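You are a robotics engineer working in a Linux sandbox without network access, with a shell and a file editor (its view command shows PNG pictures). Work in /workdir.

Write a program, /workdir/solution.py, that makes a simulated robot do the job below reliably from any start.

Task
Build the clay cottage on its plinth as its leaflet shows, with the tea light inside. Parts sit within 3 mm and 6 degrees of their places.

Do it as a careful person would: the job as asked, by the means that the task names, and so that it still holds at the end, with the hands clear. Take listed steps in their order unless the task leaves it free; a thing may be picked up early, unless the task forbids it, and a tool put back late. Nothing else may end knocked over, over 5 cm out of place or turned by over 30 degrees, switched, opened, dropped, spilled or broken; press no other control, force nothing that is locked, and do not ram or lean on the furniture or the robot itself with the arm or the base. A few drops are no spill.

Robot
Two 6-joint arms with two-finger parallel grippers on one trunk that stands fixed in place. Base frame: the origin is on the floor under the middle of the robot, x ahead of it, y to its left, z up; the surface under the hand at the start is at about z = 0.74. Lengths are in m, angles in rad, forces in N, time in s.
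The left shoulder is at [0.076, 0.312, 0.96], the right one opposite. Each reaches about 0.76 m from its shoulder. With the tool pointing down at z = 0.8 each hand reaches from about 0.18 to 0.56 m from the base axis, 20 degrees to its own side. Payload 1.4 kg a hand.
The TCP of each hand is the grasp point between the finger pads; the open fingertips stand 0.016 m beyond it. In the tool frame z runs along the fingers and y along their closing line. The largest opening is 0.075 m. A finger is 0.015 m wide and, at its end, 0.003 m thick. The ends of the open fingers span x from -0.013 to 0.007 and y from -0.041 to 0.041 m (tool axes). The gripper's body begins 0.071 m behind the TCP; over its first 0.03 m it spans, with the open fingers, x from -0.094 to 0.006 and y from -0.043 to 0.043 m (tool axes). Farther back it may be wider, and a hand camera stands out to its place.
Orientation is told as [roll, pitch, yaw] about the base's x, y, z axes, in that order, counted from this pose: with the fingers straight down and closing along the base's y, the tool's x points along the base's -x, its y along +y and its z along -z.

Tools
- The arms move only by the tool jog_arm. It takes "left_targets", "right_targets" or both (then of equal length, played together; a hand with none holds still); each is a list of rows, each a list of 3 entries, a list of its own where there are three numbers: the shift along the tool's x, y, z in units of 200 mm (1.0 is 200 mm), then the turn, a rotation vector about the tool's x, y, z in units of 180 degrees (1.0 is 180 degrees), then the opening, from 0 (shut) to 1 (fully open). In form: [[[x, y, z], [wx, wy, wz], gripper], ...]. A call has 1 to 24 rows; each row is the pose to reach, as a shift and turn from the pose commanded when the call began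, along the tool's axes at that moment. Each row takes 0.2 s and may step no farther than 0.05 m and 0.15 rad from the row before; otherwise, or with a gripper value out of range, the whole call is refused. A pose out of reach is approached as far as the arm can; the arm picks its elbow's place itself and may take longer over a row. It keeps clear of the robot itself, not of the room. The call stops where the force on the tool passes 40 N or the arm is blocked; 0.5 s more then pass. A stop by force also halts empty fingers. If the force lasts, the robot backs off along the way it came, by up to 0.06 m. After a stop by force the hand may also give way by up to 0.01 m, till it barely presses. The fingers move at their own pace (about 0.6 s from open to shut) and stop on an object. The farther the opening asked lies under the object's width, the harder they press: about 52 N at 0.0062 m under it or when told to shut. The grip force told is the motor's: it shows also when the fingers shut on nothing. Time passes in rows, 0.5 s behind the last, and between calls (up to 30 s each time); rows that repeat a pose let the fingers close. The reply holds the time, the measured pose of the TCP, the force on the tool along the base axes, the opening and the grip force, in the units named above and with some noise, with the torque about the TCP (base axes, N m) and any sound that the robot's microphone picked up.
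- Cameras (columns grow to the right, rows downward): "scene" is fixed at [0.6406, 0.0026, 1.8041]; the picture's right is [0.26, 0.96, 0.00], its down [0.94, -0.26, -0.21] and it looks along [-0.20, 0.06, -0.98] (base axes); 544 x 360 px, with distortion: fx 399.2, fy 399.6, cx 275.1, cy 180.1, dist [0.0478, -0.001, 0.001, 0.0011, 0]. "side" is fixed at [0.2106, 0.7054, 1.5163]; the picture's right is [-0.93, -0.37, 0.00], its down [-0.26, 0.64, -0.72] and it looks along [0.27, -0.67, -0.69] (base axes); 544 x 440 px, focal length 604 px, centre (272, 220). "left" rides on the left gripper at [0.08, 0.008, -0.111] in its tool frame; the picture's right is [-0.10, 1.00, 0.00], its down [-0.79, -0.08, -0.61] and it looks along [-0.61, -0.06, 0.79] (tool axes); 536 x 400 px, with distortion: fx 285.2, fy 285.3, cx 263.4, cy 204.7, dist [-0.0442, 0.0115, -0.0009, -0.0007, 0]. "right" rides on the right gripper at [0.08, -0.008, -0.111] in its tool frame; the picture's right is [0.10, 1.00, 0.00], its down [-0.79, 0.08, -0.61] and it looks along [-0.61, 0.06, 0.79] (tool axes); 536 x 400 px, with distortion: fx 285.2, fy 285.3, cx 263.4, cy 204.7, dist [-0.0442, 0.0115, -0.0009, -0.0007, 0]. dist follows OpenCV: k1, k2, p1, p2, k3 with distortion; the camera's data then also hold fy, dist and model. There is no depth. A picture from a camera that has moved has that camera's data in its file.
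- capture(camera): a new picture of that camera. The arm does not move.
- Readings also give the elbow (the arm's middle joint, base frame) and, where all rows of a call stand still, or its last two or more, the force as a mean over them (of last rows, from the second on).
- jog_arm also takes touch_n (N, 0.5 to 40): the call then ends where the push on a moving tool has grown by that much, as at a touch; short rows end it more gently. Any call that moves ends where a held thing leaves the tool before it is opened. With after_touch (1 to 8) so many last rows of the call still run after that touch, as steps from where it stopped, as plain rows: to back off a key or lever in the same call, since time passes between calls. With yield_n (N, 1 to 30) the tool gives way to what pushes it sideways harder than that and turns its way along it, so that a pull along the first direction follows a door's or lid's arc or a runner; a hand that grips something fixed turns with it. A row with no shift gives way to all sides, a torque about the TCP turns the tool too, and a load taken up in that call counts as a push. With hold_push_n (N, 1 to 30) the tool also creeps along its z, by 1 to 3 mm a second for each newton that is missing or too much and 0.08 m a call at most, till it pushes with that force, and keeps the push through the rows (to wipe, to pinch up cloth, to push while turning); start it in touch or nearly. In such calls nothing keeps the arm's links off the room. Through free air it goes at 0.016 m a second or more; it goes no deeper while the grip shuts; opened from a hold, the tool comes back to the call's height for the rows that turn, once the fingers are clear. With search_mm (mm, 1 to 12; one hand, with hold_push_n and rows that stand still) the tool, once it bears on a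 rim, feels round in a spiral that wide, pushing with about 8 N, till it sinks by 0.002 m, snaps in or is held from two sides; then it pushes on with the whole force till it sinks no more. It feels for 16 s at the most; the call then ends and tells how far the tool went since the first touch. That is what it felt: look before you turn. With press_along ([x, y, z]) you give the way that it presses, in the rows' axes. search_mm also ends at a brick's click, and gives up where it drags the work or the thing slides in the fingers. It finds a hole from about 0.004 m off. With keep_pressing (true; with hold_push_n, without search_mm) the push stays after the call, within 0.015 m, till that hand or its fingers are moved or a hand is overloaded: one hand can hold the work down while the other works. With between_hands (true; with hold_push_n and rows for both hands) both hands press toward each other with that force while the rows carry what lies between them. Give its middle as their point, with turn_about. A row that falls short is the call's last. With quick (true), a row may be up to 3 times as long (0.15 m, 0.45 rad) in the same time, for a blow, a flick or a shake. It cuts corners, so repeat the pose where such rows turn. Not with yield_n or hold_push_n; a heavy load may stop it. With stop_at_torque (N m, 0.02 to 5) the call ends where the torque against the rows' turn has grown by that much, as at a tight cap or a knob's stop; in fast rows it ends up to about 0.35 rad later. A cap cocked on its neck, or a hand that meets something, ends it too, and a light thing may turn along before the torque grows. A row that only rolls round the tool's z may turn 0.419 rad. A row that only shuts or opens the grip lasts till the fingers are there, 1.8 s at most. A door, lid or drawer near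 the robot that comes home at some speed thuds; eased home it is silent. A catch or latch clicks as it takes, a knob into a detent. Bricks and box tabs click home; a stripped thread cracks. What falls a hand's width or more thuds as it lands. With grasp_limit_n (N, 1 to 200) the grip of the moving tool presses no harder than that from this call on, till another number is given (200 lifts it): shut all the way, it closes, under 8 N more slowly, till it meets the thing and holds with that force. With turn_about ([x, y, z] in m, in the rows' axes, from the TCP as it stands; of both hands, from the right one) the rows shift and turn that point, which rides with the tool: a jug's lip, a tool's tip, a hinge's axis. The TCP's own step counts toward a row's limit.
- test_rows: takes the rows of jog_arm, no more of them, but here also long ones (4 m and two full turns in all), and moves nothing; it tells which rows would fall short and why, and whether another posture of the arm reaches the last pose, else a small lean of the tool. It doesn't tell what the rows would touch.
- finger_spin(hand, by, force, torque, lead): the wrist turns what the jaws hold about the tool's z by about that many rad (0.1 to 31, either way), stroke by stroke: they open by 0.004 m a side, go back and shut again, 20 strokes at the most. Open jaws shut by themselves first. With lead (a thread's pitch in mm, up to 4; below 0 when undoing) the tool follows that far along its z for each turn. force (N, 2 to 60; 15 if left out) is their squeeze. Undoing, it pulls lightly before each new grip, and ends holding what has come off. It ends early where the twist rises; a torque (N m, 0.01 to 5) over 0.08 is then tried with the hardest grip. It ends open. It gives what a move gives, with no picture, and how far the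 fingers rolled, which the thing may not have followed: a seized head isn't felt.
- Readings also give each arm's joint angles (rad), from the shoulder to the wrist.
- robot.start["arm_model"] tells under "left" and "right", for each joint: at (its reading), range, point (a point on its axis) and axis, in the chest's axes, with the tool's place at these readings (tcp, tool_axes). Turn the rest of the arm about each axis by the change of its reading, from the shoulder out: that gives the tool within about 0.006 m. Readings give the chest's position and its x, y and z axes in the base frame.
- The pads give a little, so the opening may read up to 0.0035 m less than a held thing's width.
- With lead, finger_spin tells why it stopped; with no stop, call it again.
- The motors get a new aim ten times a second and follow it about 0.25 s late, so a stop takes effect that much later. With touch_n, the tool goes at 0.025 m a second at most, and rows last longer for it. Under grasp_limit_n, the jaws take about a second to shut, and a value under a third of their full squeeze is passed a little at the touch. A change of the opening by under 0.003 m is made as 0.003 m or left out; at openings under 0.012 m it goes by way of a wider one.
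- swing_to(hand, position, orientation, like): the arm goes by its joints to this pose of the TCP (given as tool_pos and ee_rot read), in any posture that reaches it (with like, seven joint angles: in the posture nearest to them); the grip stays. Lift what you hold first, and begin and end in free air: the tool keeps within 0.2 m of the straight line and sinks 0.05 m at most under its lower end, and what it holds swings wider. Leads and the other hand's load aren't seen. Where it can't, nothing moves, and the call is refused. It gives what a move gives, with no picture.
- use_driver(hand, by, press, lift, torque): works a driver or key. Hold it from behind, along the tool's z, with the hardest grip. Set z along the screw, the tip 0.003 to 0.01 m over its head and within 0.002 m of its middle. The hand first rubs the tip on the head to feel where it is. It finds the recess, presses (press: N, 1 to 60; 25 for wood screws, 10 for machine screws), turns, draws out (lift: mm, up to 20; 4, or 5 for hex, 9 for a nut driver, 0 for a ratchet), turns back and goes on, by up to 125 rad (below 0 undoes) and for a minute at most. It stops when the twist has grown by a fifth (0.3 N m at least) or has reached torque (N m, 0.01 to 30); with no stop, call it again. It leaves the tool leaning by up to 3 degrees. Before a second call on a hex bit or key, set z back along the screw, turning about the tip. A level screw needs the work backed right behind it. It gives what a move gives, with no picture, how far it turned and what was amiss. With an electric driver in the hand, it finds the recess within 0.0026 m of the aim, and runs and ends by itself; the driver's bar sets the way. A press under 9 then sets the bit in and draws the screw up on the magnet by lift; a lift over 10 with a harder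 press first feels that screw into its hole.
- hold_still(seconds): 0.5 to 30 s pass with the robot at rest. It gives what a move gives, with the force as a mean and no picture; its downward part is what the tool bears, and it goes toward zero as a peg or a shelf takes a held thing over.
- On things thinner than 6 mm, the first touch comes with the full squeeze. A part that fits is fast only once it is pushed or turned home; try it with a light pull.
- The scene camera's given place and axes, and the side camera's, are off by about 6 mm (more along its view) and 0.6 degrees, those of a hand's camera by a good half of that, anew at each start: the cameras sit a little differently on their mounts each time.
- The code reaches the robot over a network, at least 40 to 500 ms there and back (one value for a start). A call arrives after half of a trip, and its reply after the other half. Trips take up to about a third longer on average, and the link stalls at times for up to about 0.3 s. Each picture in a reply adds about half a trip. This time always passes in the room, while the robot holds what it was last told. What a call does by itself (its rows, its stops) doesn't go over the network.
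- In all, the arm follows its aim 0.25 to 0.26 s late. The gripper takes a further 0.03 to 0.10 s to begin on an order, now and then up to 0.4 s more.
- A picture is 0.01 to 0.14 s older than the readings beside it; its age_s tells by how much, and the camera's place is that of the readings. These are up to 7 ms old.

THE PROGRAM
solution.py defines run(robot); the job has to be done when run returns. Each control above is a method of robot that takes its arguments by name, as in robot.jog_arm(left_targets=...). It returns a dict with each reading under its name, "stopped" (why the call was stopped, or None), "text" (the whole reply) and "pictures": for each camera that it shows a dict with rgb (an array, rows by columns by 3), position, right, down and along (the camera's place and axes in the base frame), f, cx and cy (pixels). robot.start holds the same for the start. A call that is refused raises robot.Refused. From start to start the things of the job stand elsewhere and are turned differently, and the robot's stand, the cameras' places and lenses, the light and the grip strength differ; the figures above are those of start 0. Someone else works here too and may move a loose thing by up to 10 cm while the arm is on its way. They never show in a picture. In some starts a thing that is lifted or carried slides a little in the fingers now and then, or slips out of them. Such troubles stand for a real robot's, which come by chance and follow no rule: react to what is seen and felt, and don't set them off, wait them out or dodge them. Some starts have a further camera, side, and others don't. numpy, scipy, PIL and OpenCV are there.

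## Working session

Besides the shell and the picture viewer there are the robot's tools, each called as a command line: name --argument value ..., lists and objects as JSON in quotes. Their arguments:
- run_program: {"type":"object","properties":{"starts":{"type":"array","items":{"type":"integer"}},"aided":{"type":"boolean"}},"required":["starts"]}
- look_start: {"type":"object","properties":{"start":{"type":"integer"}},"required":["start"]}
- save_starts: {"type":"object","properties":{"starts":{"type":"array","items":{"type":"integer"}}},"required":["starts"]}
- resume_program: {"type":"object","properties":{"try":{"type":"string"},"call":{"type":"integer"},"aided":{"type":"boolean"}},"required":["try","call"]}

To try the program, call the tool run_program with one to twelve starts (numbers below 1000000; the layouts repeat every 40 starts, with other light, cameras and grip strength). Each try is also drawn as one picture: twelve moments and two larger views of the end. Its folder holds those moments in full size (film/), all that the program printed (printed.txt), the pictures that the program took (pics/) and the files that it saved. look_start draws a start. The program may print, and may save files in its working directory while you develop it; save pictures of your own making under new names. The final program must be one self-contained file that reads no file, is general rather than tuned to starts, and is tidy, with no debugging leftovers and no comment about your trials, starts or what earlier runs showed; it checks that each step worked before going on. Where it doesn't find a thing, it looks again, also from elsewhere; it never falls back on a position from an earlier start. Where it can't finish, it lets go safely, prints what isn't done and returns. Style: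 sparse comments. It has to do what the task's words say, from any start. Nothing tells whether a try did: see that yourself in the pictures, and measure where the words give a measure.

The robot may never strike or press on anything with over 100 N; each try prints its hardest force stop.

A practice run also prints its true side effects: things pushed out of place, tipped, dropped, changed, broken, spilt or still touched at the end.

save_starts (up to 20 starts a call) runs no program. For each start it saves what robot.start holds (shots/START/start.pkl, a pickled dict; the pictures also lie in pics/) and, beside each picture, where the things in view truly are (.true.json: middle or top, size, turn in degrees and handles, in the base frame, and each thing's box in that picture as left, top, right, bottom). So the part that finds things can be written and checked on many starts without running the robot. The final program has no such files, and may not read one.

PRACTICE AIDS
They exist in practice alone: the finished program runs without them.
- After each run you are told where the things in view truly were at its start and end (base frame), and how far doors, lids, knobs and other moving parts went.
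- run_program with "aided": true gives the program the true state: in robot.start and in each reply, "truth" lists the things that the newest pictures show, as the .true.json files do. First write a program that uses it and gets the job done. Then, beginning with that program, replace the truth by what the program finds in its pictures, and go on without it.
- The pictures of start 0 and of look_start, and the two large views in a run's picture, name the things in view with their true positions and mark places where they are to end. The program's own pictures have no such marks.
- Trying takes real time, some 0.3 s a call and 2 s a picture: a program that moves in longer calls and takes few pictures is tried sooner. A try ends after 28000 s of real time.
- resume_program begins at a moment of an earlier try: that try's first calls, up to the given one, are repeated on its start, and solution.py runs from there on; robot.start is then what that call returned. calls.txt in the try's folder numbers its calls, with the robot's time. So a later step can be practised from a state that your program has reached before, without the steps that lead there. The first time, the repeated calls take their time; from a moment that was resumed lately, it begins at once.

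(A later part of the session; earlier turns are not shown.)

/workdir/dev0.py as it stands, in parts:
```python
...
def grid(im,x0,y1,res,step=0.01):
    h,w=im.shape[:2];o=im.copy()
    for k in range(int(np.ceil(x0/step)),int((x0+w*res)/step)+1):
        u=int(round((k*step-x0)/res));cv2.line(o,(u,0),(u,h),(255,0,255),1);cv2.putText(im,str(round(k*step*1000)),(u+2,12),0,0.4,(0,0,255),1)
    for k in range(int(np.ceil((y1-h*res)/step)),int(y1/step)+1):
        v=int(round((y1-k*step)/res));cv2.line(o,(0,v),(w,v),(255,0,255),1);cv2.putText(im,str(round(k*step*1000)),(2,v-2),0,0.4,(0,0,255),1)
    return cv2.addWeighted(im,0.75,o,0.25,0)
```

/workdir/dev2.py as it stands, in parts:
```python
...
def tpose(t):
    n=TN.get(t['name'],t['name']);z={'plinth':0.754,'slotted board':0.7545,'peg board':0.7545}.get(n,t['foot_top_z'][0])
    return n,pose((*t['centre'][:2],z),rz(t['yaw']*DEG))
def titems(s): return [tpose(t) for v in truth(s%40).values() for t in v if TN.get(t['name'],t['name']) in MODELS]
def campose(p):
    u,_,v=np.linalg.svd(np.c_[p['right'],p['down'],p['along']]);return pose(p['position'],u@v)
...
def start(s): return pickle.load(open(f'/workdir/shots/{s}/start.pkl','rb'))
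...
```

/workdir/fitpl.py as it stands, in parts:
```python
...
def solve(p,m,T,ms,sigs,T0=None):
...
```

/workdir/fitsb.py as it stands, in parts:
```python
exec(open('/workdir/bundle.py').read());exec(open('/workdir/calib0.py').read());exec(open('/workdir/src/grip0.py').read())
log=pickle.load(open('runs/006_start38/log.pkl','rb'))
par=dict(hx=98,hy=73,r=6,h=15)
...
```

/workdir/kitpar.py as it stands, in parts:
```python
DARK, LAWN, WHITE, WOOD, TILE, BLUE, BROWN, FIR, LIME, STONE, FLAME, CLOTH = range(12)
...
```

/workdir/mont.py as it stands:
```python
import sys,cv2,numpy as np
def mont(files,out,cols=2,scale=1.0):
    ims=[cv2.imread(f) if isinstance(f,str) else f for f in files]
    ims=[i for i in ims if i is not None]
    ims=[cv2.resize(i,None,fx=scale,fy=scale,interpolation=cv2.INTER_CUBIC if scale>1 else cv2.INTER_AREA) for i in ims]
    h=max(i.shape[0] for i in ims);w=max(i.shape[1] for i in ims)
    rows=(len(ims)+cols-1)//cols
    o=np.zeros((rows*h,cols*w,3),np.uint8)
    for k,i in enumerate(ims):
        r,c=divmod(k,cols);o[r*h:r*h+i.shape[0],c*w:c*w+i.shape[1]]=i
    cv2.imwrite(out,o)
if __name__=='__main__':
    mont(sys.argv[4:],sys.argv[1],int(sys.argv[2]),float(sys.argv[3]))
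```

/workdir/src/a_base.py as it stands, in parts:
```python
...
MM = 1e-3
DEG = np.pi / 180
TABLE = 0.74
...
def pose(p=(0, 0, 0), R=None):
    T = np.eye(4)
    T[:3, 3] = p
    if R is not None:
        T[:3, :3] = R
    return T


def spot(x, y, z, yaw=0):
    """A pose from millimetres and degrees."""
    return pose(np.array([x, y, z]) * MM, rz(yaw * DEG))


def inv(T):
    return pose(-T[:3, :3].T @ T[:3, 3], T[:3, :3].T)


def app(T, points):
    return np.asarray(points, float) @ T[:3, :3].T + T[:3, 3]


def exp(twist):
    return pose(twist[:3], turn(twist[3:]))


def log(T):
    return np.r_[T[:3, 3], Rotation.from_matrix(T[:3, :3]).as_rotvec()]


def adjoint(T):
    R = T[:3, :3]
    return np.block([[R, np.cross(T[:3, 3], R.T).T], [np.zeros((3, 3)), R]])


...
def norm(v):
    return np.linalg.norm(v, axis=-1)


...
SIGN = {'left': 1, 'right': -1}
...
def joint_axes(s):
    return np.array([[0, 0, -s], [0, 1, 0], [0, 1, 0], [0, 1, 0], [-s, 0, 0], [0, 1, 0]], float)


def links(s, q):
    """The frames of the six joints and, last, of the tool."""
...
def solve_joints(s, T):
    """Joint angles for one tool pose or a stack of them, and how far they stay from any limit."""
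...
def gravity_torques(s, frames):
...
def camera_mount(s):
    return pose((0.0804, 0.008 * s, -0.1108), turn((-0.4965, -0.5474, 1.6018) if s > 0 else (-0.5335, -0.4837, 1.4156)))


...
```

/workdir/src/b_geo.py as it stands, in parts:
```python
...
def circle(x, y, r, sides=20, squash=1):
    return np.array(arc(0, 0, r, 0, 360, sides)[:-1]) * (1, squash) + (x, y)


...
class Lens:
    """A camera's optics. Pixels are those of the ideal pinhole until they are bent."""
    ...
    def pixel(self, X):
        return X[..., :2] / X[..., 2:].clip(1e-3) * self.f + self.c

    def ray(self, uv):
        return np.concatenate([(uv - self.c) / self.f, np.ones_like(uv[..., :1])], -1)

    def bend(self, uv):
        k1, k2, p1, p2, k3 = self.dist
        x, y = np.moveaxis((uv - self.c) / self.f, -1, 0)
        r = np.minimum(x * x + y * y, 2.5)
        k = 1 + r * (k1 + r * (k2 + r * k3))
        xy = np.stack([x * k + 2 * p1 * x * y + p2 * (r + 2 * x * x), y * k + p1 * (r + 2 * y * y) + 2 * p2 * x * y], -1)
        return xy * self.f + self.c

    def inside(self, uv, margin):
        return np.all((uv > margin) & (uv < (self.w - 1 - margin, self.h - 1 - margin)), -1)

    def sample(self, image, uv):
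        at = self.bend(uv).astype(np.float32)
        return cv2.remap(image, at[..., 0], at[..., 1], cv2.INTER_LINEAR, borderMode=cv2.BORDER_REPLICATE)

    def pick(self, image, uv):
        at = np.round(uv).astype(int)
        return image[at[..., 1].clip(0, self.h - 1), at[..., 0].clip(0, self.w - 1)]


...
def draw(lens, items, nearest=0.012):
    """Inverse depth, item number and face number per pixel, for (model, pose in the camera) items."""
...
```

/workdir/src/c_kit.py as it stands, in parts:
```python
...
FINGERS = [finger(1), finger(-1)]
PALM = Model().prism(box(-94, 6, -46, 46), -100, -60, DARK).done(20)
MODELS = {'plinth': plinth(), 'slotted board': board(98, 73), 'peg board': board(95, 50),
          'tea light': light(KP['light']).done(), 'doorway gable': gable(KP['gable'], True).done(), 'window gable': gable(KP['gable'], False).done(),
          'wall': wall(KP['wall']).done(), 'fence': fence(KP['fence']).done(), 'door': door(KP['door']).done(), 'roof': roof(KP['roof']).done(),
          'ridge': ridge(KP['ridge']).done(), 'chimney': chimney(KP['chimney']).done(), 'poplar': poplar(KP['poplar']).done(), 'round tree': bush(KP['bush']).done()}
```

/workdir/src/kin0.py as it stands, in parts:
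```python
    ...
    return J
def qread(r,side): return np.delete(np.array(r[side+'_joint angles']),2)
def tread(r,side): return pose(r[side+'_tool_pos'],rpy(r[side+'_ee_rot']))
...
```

```bash
cd /workdir && cat > src/d_world.py <<'E'


# ---------------------------------------------------------------- what is known, and how well

def spread(shift, angle):
    """Six standard deviations from millimetres and degrees, each one number or three."""
    return np.r_[np.ones(3) * shift * MM, np.ones(3) * angle * DEG]


class Filter:
    """The joint covariance of all errors. Each owner folds corrections into its own values."""

    def __init__(self):
        self.P = np.zeros((0, 0))
        self.owners = []

    def allot(self, owner, sd):
        first = len(self.P)
        self.P = np.pad(self.P, (0, len(sd)))
        self.P[first:, first:] = np.diag(np.square(sd))
        self.owners.append(owner)
        return slice(first, len(self.P))

    def fade(self, at, keep, sd):
        self.P[at] *= np.reshape(keep, (-1, 1))
        self.P[:, at] *= keep
        self.P[at, at] += np.diag(np.square(sd))

    def update(self, D, information, pull):
        PD = self.P @ D.T
        gain = PD @ np.linalg.inv(np.eye(len(D)) + information @ D @ PD)
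        self.P -= gain @ information @ PD.T
        self.P = (self.P + self.P.T) / 2
        step = gain @ pull
        for owner in self.owners:
            owner.correct(step[owner.at])


class Frame:
    """A camera or a body, placed relative to what carries it."""

    def __init__(self, filter, name, model=None):
        self.filter, self.name, self.model = filter, name, model
        self.parent = self.local = None
        self.at = filter.allot(self, np.zeros(6))

    @property
    def known(self):
        return self.local is not None and (self.parent is None or self.parent.known)

    @property
    def T(self):
        return self.local if self.parent is None else self.parent.T @ self.local

    def jacobian(self):
        J = np.zeros((6, len(self.filter.P))) if self.parent is None else self.parent.jacobian()
        J[:, self.at] += adjoint(self.T)
        return J

    def correct(self, step):
        if self.local is not None:
            self.local = self.local @ exp(step)

    def put(self, parent, local, sd):
        self.parent, self.local = parent, local
        self.filter.fade(self.at, 0, sd)

    def hand_to(self, parent, sd):
        self.put(parent, self.T if parent is None else inv(parent.T) @ self.T, sd)

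    def loosen(self, sd):
        self.filter.fade(self.at, 1, sd)

    def doubt(self, other):
        """The covariance of this frame's pose, in its own axes, as seen from another frame."""
        D = adjoint(inv(self.T)) @ (self.jacobian() - other.jacobian())
        return D @ self.filter.P @ D.T


class Tool:
    """Where a hand truly is: each joint's reading plus a learnt error and a wandering slack."""

    # Per joint: offset, two terms of the angle, sag under load, play under load, play by direction, slack.
    PRIOR = np.array([[30] * 6, [20, 25, 20, 20, 15, 10], [15, 15, 15, 10, 10, 5], [0, 2, 3, 10, 10, 5],
                      [0, 0, 0, 5, 4, 5], [3, 1, 1, 2, 2, 2], [2, 2, 2.5, 3, 3, 3]]) * 1e-3
    USUAL = np.array([0.2, 0.6, 1.4, 1.1, 1.57, 0])
    USUAL_LOAD = np.array([0, 9.0, 6.0, 0, 0, 0])
    known = True

    def __init__(self, filter, s, reading):
        self.filter, self.s = filter, s
        self.errors = np.zeros_like(self.PRIOR)
        self.at = filter.allot(self, self.PRIOR.ravel())
        self.reading, self.direction = reading, np.zeros(6)
        self.read(reading)

    def terms(self, q):
        load = gravity_torques(self.s, links(self.s, q))
        return np.array([np.ones(6), np.sin(q - self.USUAL), 1 - np.cos(q - self.USUAL), load - self.USUAL_LOAD,
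                         np.tanh(load / 0.05), self.direction, np.ones(6)])

    def read(self, reading):
        travel = reading - self.reading
        keep = np.exp(-np.abs(travel) / 0.15 - norm(travel) / 0.6 - 0.02)
        self.errors[-1] *= keep
        self.filter.fade(slice(self.at.stop - 6, self.at.stop), keep, self.PRIOR[-1] * np.sqrt(1 - keep ** 2))
        self.direction = np.clip(self.direction + travel / 0.005, -1, 1)
        self.reading, self.basis = reading, self.terms(reading)
        self.correct(0 * self.PRIOR.ravel())

    def correct(self, step):
        self.errors += step.reshape(-1, 6)
        self.q = self.reading + (self.errors * self.basis).sum(0)
        *self.joints, self.T = links(self.s, self.q)

    def loosen(self, sd):
        self.filter.fade(slice(self.at.stop - 6, self.at.stop), 1, np.full(6, sd))

    def jacobian(self):
        axes = np.array([F[:3, :3] @ axis for F, axis in zip(self.joints, joint_axes(self.s))])
        screws = np.c_[np.cross([F[:3, 3] for F in self.joints], axes), axes].T
        J = np.zeros((6, len(self.filter.P)))
        J[:, self.at] = (screws[:, None] * self.basis).reshape(6, -1)
        return J

    def reading_for(self, q):
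        """What the joints will read when they truly stand at q."""
        errors = self.errors.copy()
        errors[-1] *= np.exp(-np.abs(q - self.q) / 0.15 - norm(q - self.q) / 0.6)
        return q - (errors * self.terms(q - self.q + self.reading)).sum(0)
E
cat > src/e_view.py <<'E'


# ---------------------------------------------------------------- seeing

# Per material: log(red / green) and log(blue / green) against white, and log brightness against the table top.
PALETTE = np.array([(-0.03, 0.04, -2.5, -0.5), (-0.09, -0.22, -0.3, 0.9), (0, 0, -0.1, 1.2), (0.11, -0.2, -0.2, 1.0),
                    (0.52, -0.21, -0.6, 0.9), (-0.6, 0.42, -1.2, 0.6), (0.35, -0.3, -1.2, 0.2), (-0.38, -0.28, -1.4, 0.2),
                    (-0.2, -0.6, -0.7, 0.8), (0.02, -0.02, -0.6, 0.6), (0.12, -0.7, 0, 1.0), (-0.17, -0.04, -0.7, 0.4)])


class Match:
    """How well a body's model agrees with a picture."""

    def __init__(self, edges=0, fit=0.0, pixels=0, fill=0.0):
        self.edges, self.fit, self.pixels, self.fill = edges, fit, pixels, fill

    @property
    def good(self):
        return self.edges >= 12 and self.fit > 0.5 and self.fill > 0.5

    @property
    def absent(self):
        return self.edges >= 25 and self.pixels > 60 and (self.fit < 0.35 or self.fill < 0.4)


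class View:
    """One picture, and the bodies that are expected in it."""

    def __init__(self, camera, picture, bodies, screens=()):
        self.camera, self.bodies, self.screens = camera, bodies, list(screens)
        self.lens = Lens(picture)
        self.image = picture['rgb'].astype(np.float32)
        self.grid = np.stack(np.meshgrid(np.arange(self.lens.w), np.arange(self.lens.h)), -1).astype(np.float32)
        self.flat = cv2.GaussianBlur(self.lens.sample(self.image, self.grid), (0, 0), 0.7)
        self.render()
        self.balance()
        self.classes = None

    def render(self):
        self.shown = [b for b in self.bodies + self.screens if b.known]
        to_camera = inv(self.camera.T)
        self.drawn = [to_camera @ b.T for b in self.shown]
        self.near, self.item, self.face = draw(self.lens, [(b.model, T) for b, T in zip(self.shown, self.drawn)])
        self.farthest = cv2.erode(self.near, np.ones((3, 3)))
        self.mat = np.full(self.item.shape, -1, np.int8)
        self.shade = np.ones(self.item.shape, np.float32)
        for k, body in enumerate(self.shown):
            here = self.item == k
            self.mat[here] = body.model.mats[self.face[here]]
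            self.shade[here] = self.shading(body)[self.face[here]]
        self.hidden = cv2.dilate(np.uint8(self.mat == DARK), np.ones((7, 7))) > 0

    @staticmethod
    def shading(body):
        return (0.7 + 0.3 * body.model.normals @ body.T[2, :3]) * np.where(body.model.sunk, 0.6, 1)

    def ground(self, uv, height):
        rays = self.lens.ray(uv) @ self.camera.T[:3, :3].T
        eye = self.camera.T[:3, 3]
        return eye + rays * ((height - eye[2]) / np.minimum(rays[..., 2:], -1e-6))

    @staticmethod
    def tones(rgb):
        level = np.log(rgb.clip(0) + 8)
        return np.stack([level[..., 0] - level[..., 1], level[..., 2] - level[..., 1], level.max(-1)], -1)

    def balance(self):
        """Takes the camera's colour cast and exposure from the bare table top."""
        x, y, _ = np.moveaxis(self.ground(self.grid[::4, ::4], TABLE), -1, 0)
        bare = (self.item[::4, ::4] < 0) & (x > 0.2) & (x < 0.8) & (np.abs(y) < 0.42)
        tones = self.tones(self.flat[::4, ::4][bare])
        cloth = getattr(self.camera, 'cloth', np.array([-0.14, -0.11, 5.0]))
        for width in 0.08, 0.06, 0.04, 0.04:
            weight = np.exp(-0.5 * (norm(tones[:, :2] - cloth[:2]) / width) ** 2) * (tones[:, 2] > 4.4) * (tones[:, 2] < 5.4)
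            cloth = (weight @ tones + 50 * cloth) / (weight.sum() + 50)
        self.camera.cloth = cloth
        self.neutral = np.float32(cloth - (*PALETTE[CLOTH, :2], 0))

    def likeness(self, rgb, mat, lenient=1.0):
        """From 0 to 1, how much colours look like a material, be it pale with light or deep in shade."""
        tone, proto = self.tones(rgb) - self.neutral, np.float32(PALETTE[mat])
        hue, size = proto[..., :2], norm(proto[..., :2])
        depth = ((tone[..., :2] * hue).sum(-1) / (size ** 2 + 1e-6)).clip(0.65, 1.6)
        miss = norm(tone[..., :2] - depth[..., None] * hue) / (0.04 + 0.13 * size)
        stray = (tone[..., 2] - tone[..., 2].clip(proto[..., 2], proto[..., 3])) / 0.2
        return np.exp(-0.5 * (miss ** 2 + (stray / lenient ** 2) ** 2) / lenient ** 2)

    def shares(self, rgb):
        like = np.stack([self.likeness(rgb, mat) for mat in range(len(PALETTE))], -1)
        return like / (like.max(-1, keepdims=True) + 0.03)

    def outline(self, body):
        """The body's edge samples that should show, with the side on which its face lies and what lies beyond."""
        k = self.shown.index(body)
        model, T, lens = body.model, self.drawn[k], self.lens
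        X = app(T, model.points)
        front = ((model.normals @ T[:3, :3].T)[model.sides] * X[:, None]).sum(2) < 0
        uv = lens.pixel(X)
        along = lens.pixel(X + model.spacing * model.tangents @ T[:3, :3].T) - uv
        length = norm(along).clip(1e-9)
        normal = np.c_[along[:, 1], -along[:, 0]] / length[:, None] * np.where(front[:, :1], 1, -1)
        face = np.where(front[:, 0], model.sides[:, 0], model.sides[:, 1])
        ok = (front[:, 0] != front[:, 1]) | (front.all(1) & model.sharp)
        ok &= lens.inside(uv, 5) & (X[:, 2] > 0.02) & (length > 0.25 * model.spacing * lens.f[0] / X[:, 2].clip(0.02))
        ok &= lens.pick(self.farthest, uv) < 1 / (X[:, 2] * 0.985).clip(0.01)
        ok &= lens.pick(self.mat, uv + 1.6 * normal) == model.mats[face]
        beyond = lens.pick(self.mat, uv - 1.6 * normal)
        if body in self.screens:
            ok &= (beyond != DARK) & (model.points[:, 2] > -0.05) & (uv[:, 1] < 0.71 * lens.h)
        else:
            ok &= ~lens.pick(self.hidden, uv)
        contrast = np.log(self.shading(body)[face] / lens.pick(self.shade, uv - 1.6 * normal))
        ok &= (beyond != model.mats[face]) | (np.abs(contrast) > 0.2)
        i = np.flatnonzero(ok)
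        return i, normal[i], model.mats[face[i]], beyond[i], contrast[i], np.minimum(length[i] / 6, 1)

    def crossings(self, uv, normal, reach, mat, beyond, contrast):
        """Along each normal: the offsets of the likeliest edges in the picture, and their weights."""
        steps = np.arange(-reach - 2.5, reach + 2.6, 0.5)
        lines = uv[:, None] + steps[:, None] * normal[:, None]
        profile = np.mean([self.lens.sample(self.image, lines + w * normal[:, None, ::-1] * (1, -1)) for w in (-1.2, 0, 1.2)], 0)
        slope = gaussian_filter1d(profile, 1.3, axis=1, order=1) * 2
        strength = norm(slope)
        peak = np.zeros_like(strength)
        peak[:, 4:-4] = strength[:, 4:-4] * (strength[:, 4:-4] > strength[:, 3:-5]) * (strength[:, 4:-4] >= strength[:, 5:-3])
        j = np.argsort(-peak, 1)[:, :3 + int(reach) // 5].clip(4, len(steps) - 5)
        row = np.arange(len(uv))[:, None]
        a, b, c = strength[row, j - 1], strength[row, j], strength[row, j + 1]
        offset = steps[j] + 0.25 * ((a - c) / np.minimum(a - 2 * b + c, -1e-6)).clip(-2, 2)
        inner, outer = (self.likeness(profile[row, j + o], mat[:, None], 1.7) for o in (4, -4))
        polarity = slope[row, j].sum(2) * np.sign(contrast)[:, None] > 0
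        darker = profile[row, j + np.where(contrast > 0, -4, 4)[:, None]].max(2) < 0.6 * profile[row, j + np.where(contrast > 0, 4, -4)[:, None]].max(2)
        crease = polarity * np.maximum(inner, outer) * np.maximum(np.minimum(inner, outer), 0.7 * darker)
        border = inner * (1.05 - outer / (outer + inner + 1e-3) * 1.6).clip(0.1, 1)
        weight = np.where((mat == beyond)[:, None], crease, border) * ((peak[row, j] - 3) / 8).clip(0, 1)
        return offset, weight

    def motion(self, X, normal):
        """How far, in pixels, points move along their normals for a twist in the camera's axes."""
        g = np.c_[normal * self.lens.f / X[:, 2:], -(normal * self.lens.f * X[:, :2]).sum(1) / X[:, 2] ** 2]
        return np.c_[g, np.cross(X, g)]

    def fit(self, body):
        """Draws the model onto the picture's edges and, if they agree, tells the filter. Returns the share that agrees."""
        i, normal, mat, beyond, contrast, worth = self.outline(body)
        if len(i) < 12:
            return len(i), 0.0, False
        to_camera = inv(self.camera.T)
        T, points = to_camera @ body.T, body.model.points[i]
        D = adjoint(to_camera) @ (body.jacobian() - self.camera.jacobian())
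        prior = D @ body.filter.P @ D.T
        uv, J = self.lens.pixel(app(T, points)), self.motion(app(T, points), normal)
        doubt = np.percentile(np.sqrt(((J @ prior) * J).sum(1).clip(0)), 90)
        reach = np.ceil(np.clip(3 * doubt + 1.5, 3, 45))
        offset, weight = self.crossings(uv, normal, reach, mat, beyond, contrast)
        if body not in self.screens:
            weight = weight * ~self.lens.pick(self.hidden, uv[:, None] + offset[..., None] * normal[:, None])
        rough = reach > 7
        expected, width = np.zeros(len(i)), max(doubt, 0.8)
        if rough:
            shifts = np.array(list(itertools.product(np.linspace(-reach, reach, 21), repeat=2)))
            width, few = max(reach / 8, 1.5), slice(None, None, 1 + len(i) // 300)
            miss = offset[few] - (shifts @ normal[few].T)[..., None]
            votes = (weight[few] * np.exp(-0.5 * (miss / width) ** 2)).max(2) @ worth[few]
            expected = normal @ shifts[np.argmax(votes * np.exp(-0.1 * (norm(shifts) / reach) ** 2))]
            width *= 1.5
        twist = np.zeros(6)
        for width in np.geomspace(width, 1.0 if rough else 0.7, 9):
            odds = weight * np.exp(-0.5 * ((offset - expected[:, None]) / width) ** 2)
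            odds /= odds.sum(1, keepdims=True) + 0.08
            trust = odds.sum(1)
            X = app(exp(twist) @ T, points)
            J = self.motion(X, normal)
            goal = (odds * offset).sum(1) / trust.clip(1e-9) - ((self.lens.pixel(X) - uv) * normal).sum(1) + J @ twist
            weighted = J.T * (trust * worth / (0.8 * width) ** 2)
            information, pull = weighted @ J, weighted @ goal
            twist = prior @ np.linalg.solve(np.eye(6) + information @ prior, pull)
            expected = ((self.lens.pixel(app(exp(twist) @ T, points)) - uv) * normal).sum(1)
        agree = ((weight > 0.15) & (np.abs(offset - expected[:, None]) < (1.6 if rough else 1.1))).any(1)
        share = agree @ worth / worth.sum()
        if share < 0.35 or twist @ np.linalg.solve(prior + 1e-12 * np.eye(6), twist) > 45:
            return len(i), min(share, 0.3), False
        about = adjoint(pose(X.mean(0)))
        floor = about @ np.diag(np.square(spread(0.08, 0.08) * (1 + 3 * X[:, 2].mean()) * (4 if rough else 1))) @ about.T
        soften = np.linalg.inv(np.eye(6) + information @ floor) / (6 if rough else 1)
        body.filter.update(D, soften @ information, soften @ pull)
        return len(i), share, rough

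    def fill(self, body):
        """How many pixels the body should cover, and the share of them that have its colours."""
        here = cv2.erode(np.uint8(self.item == self.shown.index(body)), np.ones((3, 3))) > 0
        rows, columns = np.nonzero(here & (~self.hidden | (body in self.screens)) & (self.shade > 0.5))
        if not len(rows):
            return 0, 0.0
        few = np.s_[rows[::1 + len(rows) // 800], columns[::1 + len(rows) // 800]]
        return len(rows), np.mean(self.likeness(self.flat[few], self.mat[few], 1.5) > 0.25)

    def follow(self, bodies):
        """Fits bodies one after the other, each narrowing the search for the next."""
        found = {}
        for body in bodies:
            if body not in self.shown:
                found[body] = Match()
                continue
            for _ in range(3):
                edges, share, rough = self.fit(body)
                if not rough:
                    break
                self.render()
            found[body] = Match(edges, share, *self.fill(body))
        return found
E
cat >> dev2.py <<'E'
for f in ['src/d_world.py','src/e_view.py']: exec(compile(open('/workdir/'+f).read(),f,'exec'))
def overlay(v,scale=2,flip=True,only=None):
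    v.render();im=cv2.resize(np.uint8(v.image[...,::-1]),None,fx=scale,fy=scale,interpolation=cv2.INTER_CUBIC)
    for b,T in zip(v.shown,v.drawn):
        if only and b not in only: continue
        i,n,mat,be,co,wo=v.outline(b)
        if not len(i): continue
        uv=v.lens.pixel(app(T,b.model.points[i]));o,w=v.crossings(uv,n,3,mat,be,co);ok=((w>0.15)&(np.abs(o)<1.1)).any(1)
        for u,k in zip(v.lens.bend(uv),ok): cv2.circle(im,tuple(np.int32(((u+0.5)*scale-0.5)*16)),13,(255,0,255) if k else (0,0,255),-1,cv2.LINE_AA,4) if not k else cv2.circle(im,tuple(np.int32(((u+0.5)*scale-0.5)*16)),10,(255,80,0),-1,cv2.LINE_AA,4)
    return im[::-1,::-1].copy() if flip else im
def fmt(found): return ' '.join('%s:%d/%.2f/%.2f'%(b.name[:7],m.edges,m.fit,m.fill) for b,m in found.items() if m.edges>=12)
E
cat > t.py <<'E'
exec(open('dev2.py').read())
LOG=pickle.load(open('runs/006_start38/log.pkl','rb'));d=start(38)
F=Filter();H={}
for side,s in SIGN.items():
    t=Tool(F,s,np.delete(d[side+'_joint angles'],2));c=Frame(F,side);c.put(t,camera_mount(s),spread([2,2,4],0.25))
    fs=[Frame(F,'finger',m) for m in FINGERS]+[Frame(F,'palm',PALM)]
    for f,y in zip(fs,(37.5,-37.5,0)): f.put(t,spot(0,y,0),spread(0.1,0.05))
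    H[side]=(t,c,fs)
B=[];by={}
for n,T in sorted(titems(38),key=lambda a:list(MODELS).index(a[0])):
    b=Frame(F,n,MODELS[n]);B.append(b);by[n]=b
    par=by['slotted board'] if n in('doorway gable','window gable','wall','fence','door') else by['peg board'] if n in('ridge','chimney','poplar','round tree') else None
    b.put(par,inv(par.T)@T if par else T,spread([1,1,0.5],[2,1,1]) if par else spread([3,3,0.3],[0.1,0.1,2]))
ims=[]
for k,l in enumerate(LOG[:62]):
    side,p=l[1],l[4];t,c,fs=H[side];t.read(solve_joints(t.s,campose(p)@inv(camera_mount(t.s)))[0])
    t0=time.time();v=View(c,p,B,fs);T0=c.T.copy();r=v.follow((fs[:2] if k in(0,1,24,25) else [])+B)
    print(k,'%.2fs'%(time.time()-t0),(norm(log(inv(T0)@c.T)[:3])*1e3).round(1),fmt(r))
    if k in(0,24,40,45,54,58): ims.append(overlay(v,1.8))
for side in H: print((H[side][0].errors*1e3).round(1),log(inv(camera_mount(SIGN[side]))@H[side][1].local)*1e3)
for b in B: print(b.name,log(b.local)*[1e3,1e3,1e3,57.3,57.3,57.3])
mont(ims,'v/a.png',2)
E
python3 t.py
```

```text
0 0.62s 12.1 finger:89/0.78/0.96 finger:82/0.91/0.97 plinth:840/0.95/1.00 peg boa:64/1.00/1.00 tea lig:145/0.78/0.71 roof:228/0.62/0.85 ridge:122/0.97/1.00 chimney:12/0.00/0.00
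1 0.25s 2.9 finger:87/0.64/0.96 finger:82/0.94/0.99 plinth:929/0.94/1.00 peg boa:130/1.00/1.00 tea lig:154/0.75/0.73 roof:172/0.91/0.85 roof:139/0.72/0.94 ridge:239/0.98/1.00 chimney:146/0.58/0.44 poplar:40/0.46/0.89
2 0.19s 0.9 plinth:977/0.97/0.99 peg boa:70/1.00/1.00 tea lig:125/0.80/0.78 roof:86/0.94/1.00 ridge:138/0.97/1.00
3 0.18s 0.8 plinth:837/0.93/1.00 peg boa:150/1.00/0.98 tea lig:153/0.79/0.75 roof:65/0.97/0.99 ridge:255/0.97/1.00 chimney:36/0.00/0.00
4 0.33s 1.7 plinth:962/0.91/1.00 slotted:62/0.99/1.00 peg boa:55/1.00/1.00 tea lig:155/0.86/0.78 wall:135/0.79/0.99 door:51/0.95/0.98 roof:354/0.75/0.88 roof:371/0.72/0.84 ridge:37/1.00/1.00
5 0.10s 1.2 plinth:830/0.91/0.99 tea lig:159/0.86/0.91
6 0.20s 2.0 plinth:890/0.91/1.00 peg boa:99/1.00/1.00 tea lig:46/0.91/0.92 roof:353/0.65/0.84 roof:364/0.64/0.79 ridge:103/1.00/1.00
7 0.20s 0.4 plinth:887/0.95/1.00 slotted:20/1.00/1.00 peg boa:119/1.00/1.00 roof:137/0.67/1.00 roof:175/0.76/0.88 ridge:168/0.98/1.00 chimney:125/0.63/0.47 poplar:34/0.80/0.99
8 0.19s 0.9 plinth:992/0.95/1.00 slotted:123/0.73/1.00 peg boa:97/1.00/1.00 tea lig:99/0.83/0.97 window :239/0.82/0.89 wall:153/0.85/1.00 door:31/0.93/0.98 roof:65/0.82/1.00 ridge:70/1.00/1.00
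9 0.14s 0.6 plinth:934/0.91/0.99 slotted:121/0.99/1.00 peg boa:133/0.89/0.90 window :35/0.92/1.00 wall:50/0.90/0.99 door:25/0.97/0.97 ridge:183/0.96/1.00 chimney:43/0.19/0.30
10 0.20s 0.8 plinth:852/0.92/1.00 slotted:45/1.00/1.00 peg boa:103/0.98/1.00 roof:118/0.72/0.96 roof:109/0.83/0.87 ridge:159/0.98/1.00 chimney:83/0.65/0.42 poplar:18/0.51/0.92
11 0.14s 1.1 plinth:864/0.95/1.00 slotted:128/1.00/1.00 peg boa:78/1.00/0.92 window :28/0.90/1.00 wall:15/0.94/0.98 roof:348/0.75/0.87 ridge:65/1.00/0.98
12 0.17s 1.5 plinth:877/0.91/1.00 slotted:98/1.00/1.00 peg boa:130/0.92/1.00 tea lig:61/0.94/0.96 window :103/0.81/0.99 wall:59/0.95/1.00 door:33/0.93/0.99 roof:124/0.67/0.93 ridge:203/0.91/1.00 chimney:139/0.58/0.44 poplar:57/0.65/0.95
13 0.18s 0.7 plinth:930/0.88/1.00 slotted:130/0.99/1.00 peg boa:64/1.00/1.00 window :64/0.83/1.00 wall:21/0.96/1.00 roof:155/0.72/0.96 ridge:72/0.98/1.00
14 0.24s 0.8 plinth:838/0.88/1.00 slotted:192/0.97/1.00 doorway:246/0.52/1.00 window :78/0.87/1.00 wall:251/0.91/0.99 wall:86/0.93/0.99 fence:176/0.90/1.00 door:85/0.94/0.95
15 0.11s 1.9 plinth:934/0.92/1.00 slotted:51/0.94/1.00 tea lig:157/0.82/0.86
16 0.14s 1.8 plinth:954/0.91/1.00 slotted:120/1.00/1.00 tea lig:157/0.95/0.96 window :120/0.79/1.00 wall:206/0.81/0.99 door:35/0.97/0.98 roof:61/0.86/0.99
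17 0.15s 2.2 plinth:971/0.96/1.00 slotted:221/0.97/1.00 peg boa:34/1.00/1.00 tea lig:148/0.93/0.90 window :293/0.81/0.99 wall:89/0.79/0.96 fence:172/0.86/1.00
18 0.13s 1.9 plinth:787/0.90/1.00 slotted:13/0.93/1.00 tea lig:158/0.81/0.92
19 0.17s 0.7 plinth:793/0.91/1.00 slotted:72/1.00/1.00 tea lig:54/0.87/0.89
20 0.14s 1.1 plinth:839/0.92/1.00 slotted:126/0.98/1.00 tea lig:159/0.84/0.95 door:22/0.91/0.97
21 0.14s 1.0 plinth:767/0.94/1.00 slotted:89/0.99/1.00 tea lig:65/1.00/0.98
22 0.16s 1.1 plinth:939/0.96/1.00 slotted:166/0.99/1.00 tea lig:158/0.95/0.96 doorway:75/0.71/0.98 window :272/0.85/1.00 wall:138/0.89/0.99 wall:235/0.84/1.00 door:79/0.99/0.96
23 0.18s 1.6 plinth:854/0.95/1.00 slotted:264/1.00/1.00 tea lig:151/0.93/0.94 doorway:74/0.57/0.93 window :193/0.82/0.95 wall:128/0.85/0.98 wall:221/0.89/0.98 fence:126/0.73/1.00 door:76/0.92/0.91
24 0.55s 4.8 finger:87/0.41/1.00 finger:92/0.92/0.99 plinth:932/0.97/1.00 slotted:153/0.98/1.00 peg boa:14/1.00/1.00 tea lig:73/0.90/0.94 window :15/0.80/0.95 fence:153/0.86/1.00 door:73/0.97/0.95
25 0.25s 2.5 finger:88/0.74/0.99 finger:92/0.87/0.99 plinth:960/0.97/1.00 slotted:228/0.88/1.00 window :231/0.71/0.98 fence:141/0.73/1.00 door:69/0.93/0.94
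26 0.20s 1.5 plinth:851/0.97/1.00 slotted:147/0.99/1.00 tea lig:142/0.82/0.90 window :14/0.86/0.93 fence:113/0.93/1.00 door:73/0.94/0.98
27 0.20s 0.9 plinth:902/0.96/1.00 slotted:169/0.94/1.00 tea lig:49/0.73/0.92 fence:64/0.65/1.00 door:70/0.96/0.93
28 0.14s 0.7 plinth:796/0.93/1.00 slotted:120/0.99/1.00 tea lig:154/0.80/0.83 door:12/0.75/0.86
29 0.17s 1.1 plinth:989/0.94/1.00 slotted:266/0.98/1.00 tea lig:153/0.94/0.93 doorway:111/0.63/0.82 window :242/0.81/0.96 wall:133/0.90/0.95 wall:224/0.85/0.95 fence:137/0.62/1.00 door:82/0.90/0.90
30 0.14s 0.3 plinth:884/0.90/1.00 slotted:144/1.00/1.00 tea lig:157/0.94/0.89 window :12/0.92/0.94 wall:112/0.85/0.96 door:79/0.92/0.95
31 0.16s 0.3 plinth:952/0.95/1.00 slotted:143/0.96/1.00 tea lig:152/0.87/0.85 doorway:315/0.66/1.00 window :353/0.72/0.98 wall:39/0.97/0.98 wall:225/0.93/0.96 door:80/1.00/0.92
32 0.19s 0.8 plinth:902/0.91/1.00 slotted:106/0.98/1.00 tea lig:151/0.86/0.74 doorway:79/0.38/0.98 window :253/0.77/0.98 wall:248/0.90/0.98
33 0.20s 0.4 plinth:869/0.89/1.00 slotted:195/0.99/1.00 tea lig:109/0.83/0.81 doorway:59/0.63/0.95 window :358/0.77/0.98 wall:146/0.95/0.99 fence:56/0.79/1.00
34 0.21s 1.4 plinth:923/0.89/1.00 slotted:151/0.99/1.00 peg boa:36/1.00/1.00 doorway:66/0.65/0.99 window :226/0.81/0.99 wall:221/0.86/0.99 door:83/0.91/0.97 roof:270/0.67/0.78 roof:203/0.68/0.79
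35 0.20s 1.7 plinth:918/0.89/0.99 slotted:136/0.99/1.00 peg boa:53/1.00/1.00 window :265/0.90/0.99 wall:175/0.89/0.98 door:44/0.91/0.98 roof:100/0.80/1.00 roof:338/0.66/0.83 ridge:74/0.99/1.00
36 0.16s 0.8 plinth:1006/0.93/1.00 slotted:174/0.99/1.00 peg boa:105/0.98/1.00 window :338/0.83/0.97 wall:252/0.88/0.98 door:87/0.90/1.00 ridge:187/0.97/1.00 chimney:13/0.00/0.14
37 0.16s 0.2 plinth:979/0.91/1.00 slotted:144/0.99/1.00 peg boa:110/0.98/1.00 window :141/0.76/0.99 wall:105/0.90/0.99 door:42/0.85/0.98 ridge:186/0.97/1.00 chimney:69/0.44/0.43
38 0.19s 1.1 plinth:915/0.88/1.00 slotted:124/0.99/1.00 peg boa:78/0.99/1.00 window :110/0.90/0.99 wall:32/1.00/1.00 roof:180/0.60/0.91 ridge:110/0.98/1.00
39 0.17s 0.6 plinth:974/0.92/1.00 slotted:120/0.97/1.00 peg boa:112/0.83/1.00 window :94/0.81/0.99 wall:76/0.92/0.99 door:58/0.97/0.96 roof:47/0.79/1.00 ridge:181/0.96/1.00 chimney:143/0.58/0.51 poplar:108/0.69/0.98 round t:19/0.95/1.00
40 0.10s 0.8 plinth:219/0.93/1.00 slotted:132/1.00/1.00 doorway:298/0.94/0.94 window :238/0.80/0.89 wall:137/0.92/0.89 wall:275/0.95/0.84 fence:168/0.59/1.00 door:79/0.87/0.72
41 0.10s 1.7 plinth:518/0.89/0.99 slotted:205/0.90/0.99 doorway:357/0.67/0.95 window :63/0.80/0.88 wall:200/0.70/0.98 wall:209/0.62/0.98 fence:214/0.75/1.00 door:88/0.82/0.80
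42 0.10s 1.1 plinth:140/0.94/1.00 slotted:147/1.00/0.99 tea lig:38/0.70/0.68 doorway:359/0.93/0.97 window :61/0.93/0.98 wall:110/0.83/0.95 wall:207/0.78/0.97 fence:140/0.68/1.00 door:78/0.79/0.83
43 0.11s 0.5 plinth:363/0.92/0.99 slotted:281/0.94/1.00 tea lig:156/0.79/0.64 doorway:361/0.90/0.99 window :118/0.83/0.97 wall:199/0.81/0.99 wall:220/0.76/0.99 fence:244/0.63/1.00 door:87/0.94/0.78
44 0.14s 0.7 plinth:501/0.92/1.00 slotted:179/0.94/1.00 peg boa:73/0.98/0.92 tea lig:116/0.77/0.63 doorway:300/0.88/0.99 window :321/0.78/0.95 wall:198/0.70/0.99 wall:206/0.75/0.99 fence:209/0.77/1.00 door:34/0.78/0.92 ridge:212/0.98/0.91 chimney:151/0.55/0.52 poplar:25/0.54/0.83 round t:18/0.86/1.00
45 0.12s 1.1 plinth:154/0.99/1.00 slotted:226/0.99/1.00 doorway:256/0.80/0.99 window :371/0.71/0.93 wall:269/0.90/0.96 wall:194/0.85/0.96 fence:260/0.71/1.00 door:87/0.93/0.94
46 0.13s 1.1 plinth:155/0.91/1.00 slotted:233/0.98/1.00 doorway:384/0.56/0.99 window :194/0.61/0.94 wall:201/0.85/0.99 wall:142/0.91/1.00 fence:223/0.75/1.00 door:97/0.96/0.99
47 0.12s 0.4 plinth:128/0.96/1.00 slotted:228/1.00/1.00 doorway:384/0.58/1.00 window :208/0.68/0.97 wall:176/0.78/0.98 wall:170/0.80/1.00 fence:212/0.67/1.00 door:95/0.96/1.00
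48 0.11s 2.0 slotted:112/0.99/1.00 doorway:217/0.79/1.00 window :257/0.95/0.95 wall:162/0.89/0.97 wall:124/0.96/1.00 fence:247/0.90/1.00 door:38/0.94/0.97
49 0.11s 1.4 plinth:132/0.93/1.00 slotted:150/0.98/0.99 doorway:97/0.82/0.99 window :317/0.65/0.99 wall:169/0.68/0.99 wall:194/0.79/1.00 fence:146/0.82/1.00 door:39/0.94/0.97
50 0.12s 1.4 slotted:243/1.00/1.00 doorway:354/0.69/0.98 window :334/0.84/0.95 wall:226/0.73/0.95 wall:216/0.91/0.98 fence:104/0.77/1.00 door:83/0.96/0.96
51 0.11s 1.0 slotted:200/0.87/1.00 doorway:163/0.80/0.94 window :293/0.93/0.99 wall:177/0.88/0.99 wall:168/0.91/1.00 fence:209/0.94/1.00 door:78/0.87/1.00
52 0.15s 3.3 plinth:304/0.98/1.00 slotted:153/0.89/1.00 peg boa:218/0.94/0.99 fence:77/0.56/1.00 door:59/0.96/0.96 roof:366/0.86/0.90 ridge:249/0.92/1.00 chimney:131/0.87/0.89 poplar:83/0.84/0.98 round t:68/1.00/1.00
53 0.12s 0.3 plinth:378/0.93/1.00 peg boa:166/1.00/1.00 roof:259/0.88/0.91 ridge:231/0.92/1.00 chimney:113/0.81/0.84 poplar:57/0.88/1.00 round t:68/0.86/1.00
54 0.09s 0.7 plinth:211/0.98/1.00 peg boa:219/0.92/0.99 roof:49/0.73/1.00 roof:373/0.81/0.88 ridge:249/0.95/1.00 chimney:138/0.87/0.87 poplar:98/0.74/0.96 round t:64/0.75/1.00
55 0.12s 0.9 peg boa:178/0.99/1.00 roof:128/0.67/0.95 roof:279/0.79/0.90 ridge:256/0.93/1.00 chimney:92/0.86/0.81 poplar:60/0.98/1.00 round t:70/0.75/1.00
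56 0.13s 1.2 plinth:169/1.00/1.00 peg boa:263/0.94/0.99 tea lig:152/0.92/0.82 roof:190/0.72/0.82 ridge:245/0.95/1.00 chimney:134/0.85/0.87 poplar:118/0.71/0.98 round t:84/0.76/1.00
57 0.17s 0.4 plinth:460/0.96/1.00 slotted:78/0.91/1.00 peg boa:228/0.96/0.99 doorway:246/0.69/0.99 window :247/0.75/1.00 wall:25/1.00/0.99 wall:221/0.85/0.99 door:81/0.95/0.98 roof:168/0.80/0.88 roof:385/0.78/0.87 ridge:213/0.93/1.00 chimney:133/0.87/0.94 poplar:123/0.72/1.00 round t:84/0.71/1.00
58 0.19s 0.2 plinth:699/0.97/1.00 slotted:124/0.96/1.00 peg boa:228/0.98/0.99 doorway:351/0.60/1.00 window :46/0.53/1.00 wall:164/0.96/0.99 wall:240/0.93/0.97 door:84/0.97/0.99 roof:252/0.77/0.82 roof:352/0.73/0.87 ridge:241/0.91/1.00 chimney:135/0.78/0.71 poplar:118/0.73/0.99 round t:92/0.69/1.00
59 0.15s 0.9 plinth:196/0.96/1.00 peg boa:156/0.99/1.00 roof:325/0.85/0.91 ridge:146/0.97/1.00 chimney:113/0.81/0.82 poplar:95/0.68/1.00 round t:84/0.72/1.00
60 0.13s 2.0 peg boa:222/1.00/1.00 roof:270/0.74/0.87 roof:309/0.87/0.92 ridge:185/0.95/1.00 chimney:123/0.82/0.82 poplar:97/0.69/1.00 round t:84/0.74/1.00
61 0.16s 0.7 plinth:32/1.00/1.00 peg boa:198/1.00/1.00 roof:149/0.95/0.98 roof:214/0.69/0.91 ridge:246/0.91/1.00 chimney:133/0.72/0.72 poplar:115/0.74/0.99 round t:43/0.74/1.00
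[[-15.3   7.6   5.6  49.   21.3   4.4]
 [ -6.    1.7   3.2  -0.8   3.3  -0.8]
 [  2.9   6.8   4.2  -0.2  -2.2   3.7]
 [  0.    0.1   0.4  -6.4  -3.4   0.1]
 [  0.    0.    0.    3.1   3.5   2.1]
 [ -2.3  -0.3  -0.4  -0.2   0.1   0.5]
 [ -0.6  -2.2   0.9   0.8  -3.9   1. ]] [-0.752 -2.171  6.156  6.19  -2.585 -3.915]
[[ 16.3  -6.4  17.6 -13.7   6.1 -25.9]
 [  3.4 -14.1  -2.7   2.3  -4.5  -0.1]
 [  4.1   0.2   0.1   0.9   2.5   1.9]
 [  0.    2.9  -0.9   9.2   1.2   0.1]
 [  0.    0.    0.    1.5   0.4   2.1]
 [ -2.5  -0.2  -0.5  -0.4  -0.5  -0.4]
 [  1.2   0.6  -0.9   0.3  -1.2  -0.6]] [ 1.201  0.694 -0.996 -4.172 -4.742 -2.484]
plinth [358.639  70.002 753.185   0.134   0.102  84.701]
slotted board [418.918 318.682 753.937  -0.062   0.276 -75.688]
peg board [ 306.411 -182.267  754.196   -0.171    0.043  -88.189]
tea light [224.76  116.646 740.87    0.401   0.051 120.255]
doorway gable [-52.092  55.295  -9.076   0.153  -0.645   0.056]
window gable [52.331 55.672 -9.098  0.57  -0.462 -0.224]
wall [-51.873   0.324  -9.534   0.356  -0.492  -0.129]
wall [51.754  0.447 -9.299  0.376  0.048 -0.05 ]
fence [-52.226 -55.224  -9.185  -0.632  -0.467  -0.358]
door [ 51.826 -54.964  -9.202  -0.076  -0.025  -0.975]
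roof [ 557.739 -196.08   739.934   -0.142   -0.002  108.369]
roof [ 438.947 -166.864  740.994    0.08    -0.158  177.792]
ridge [-66.619  -0.054  -8.712  -0.133  -0.024   0.04 ]
chimney [-19.433   0.346  -8.414   0.522  -0.412   0.112]
poplar [ 25.064  -0.167 -10.67   -0.135   0.249  -0.411]
round tree [70.085 -1.    -8.978 -1.325  0.345 -0.189]
```

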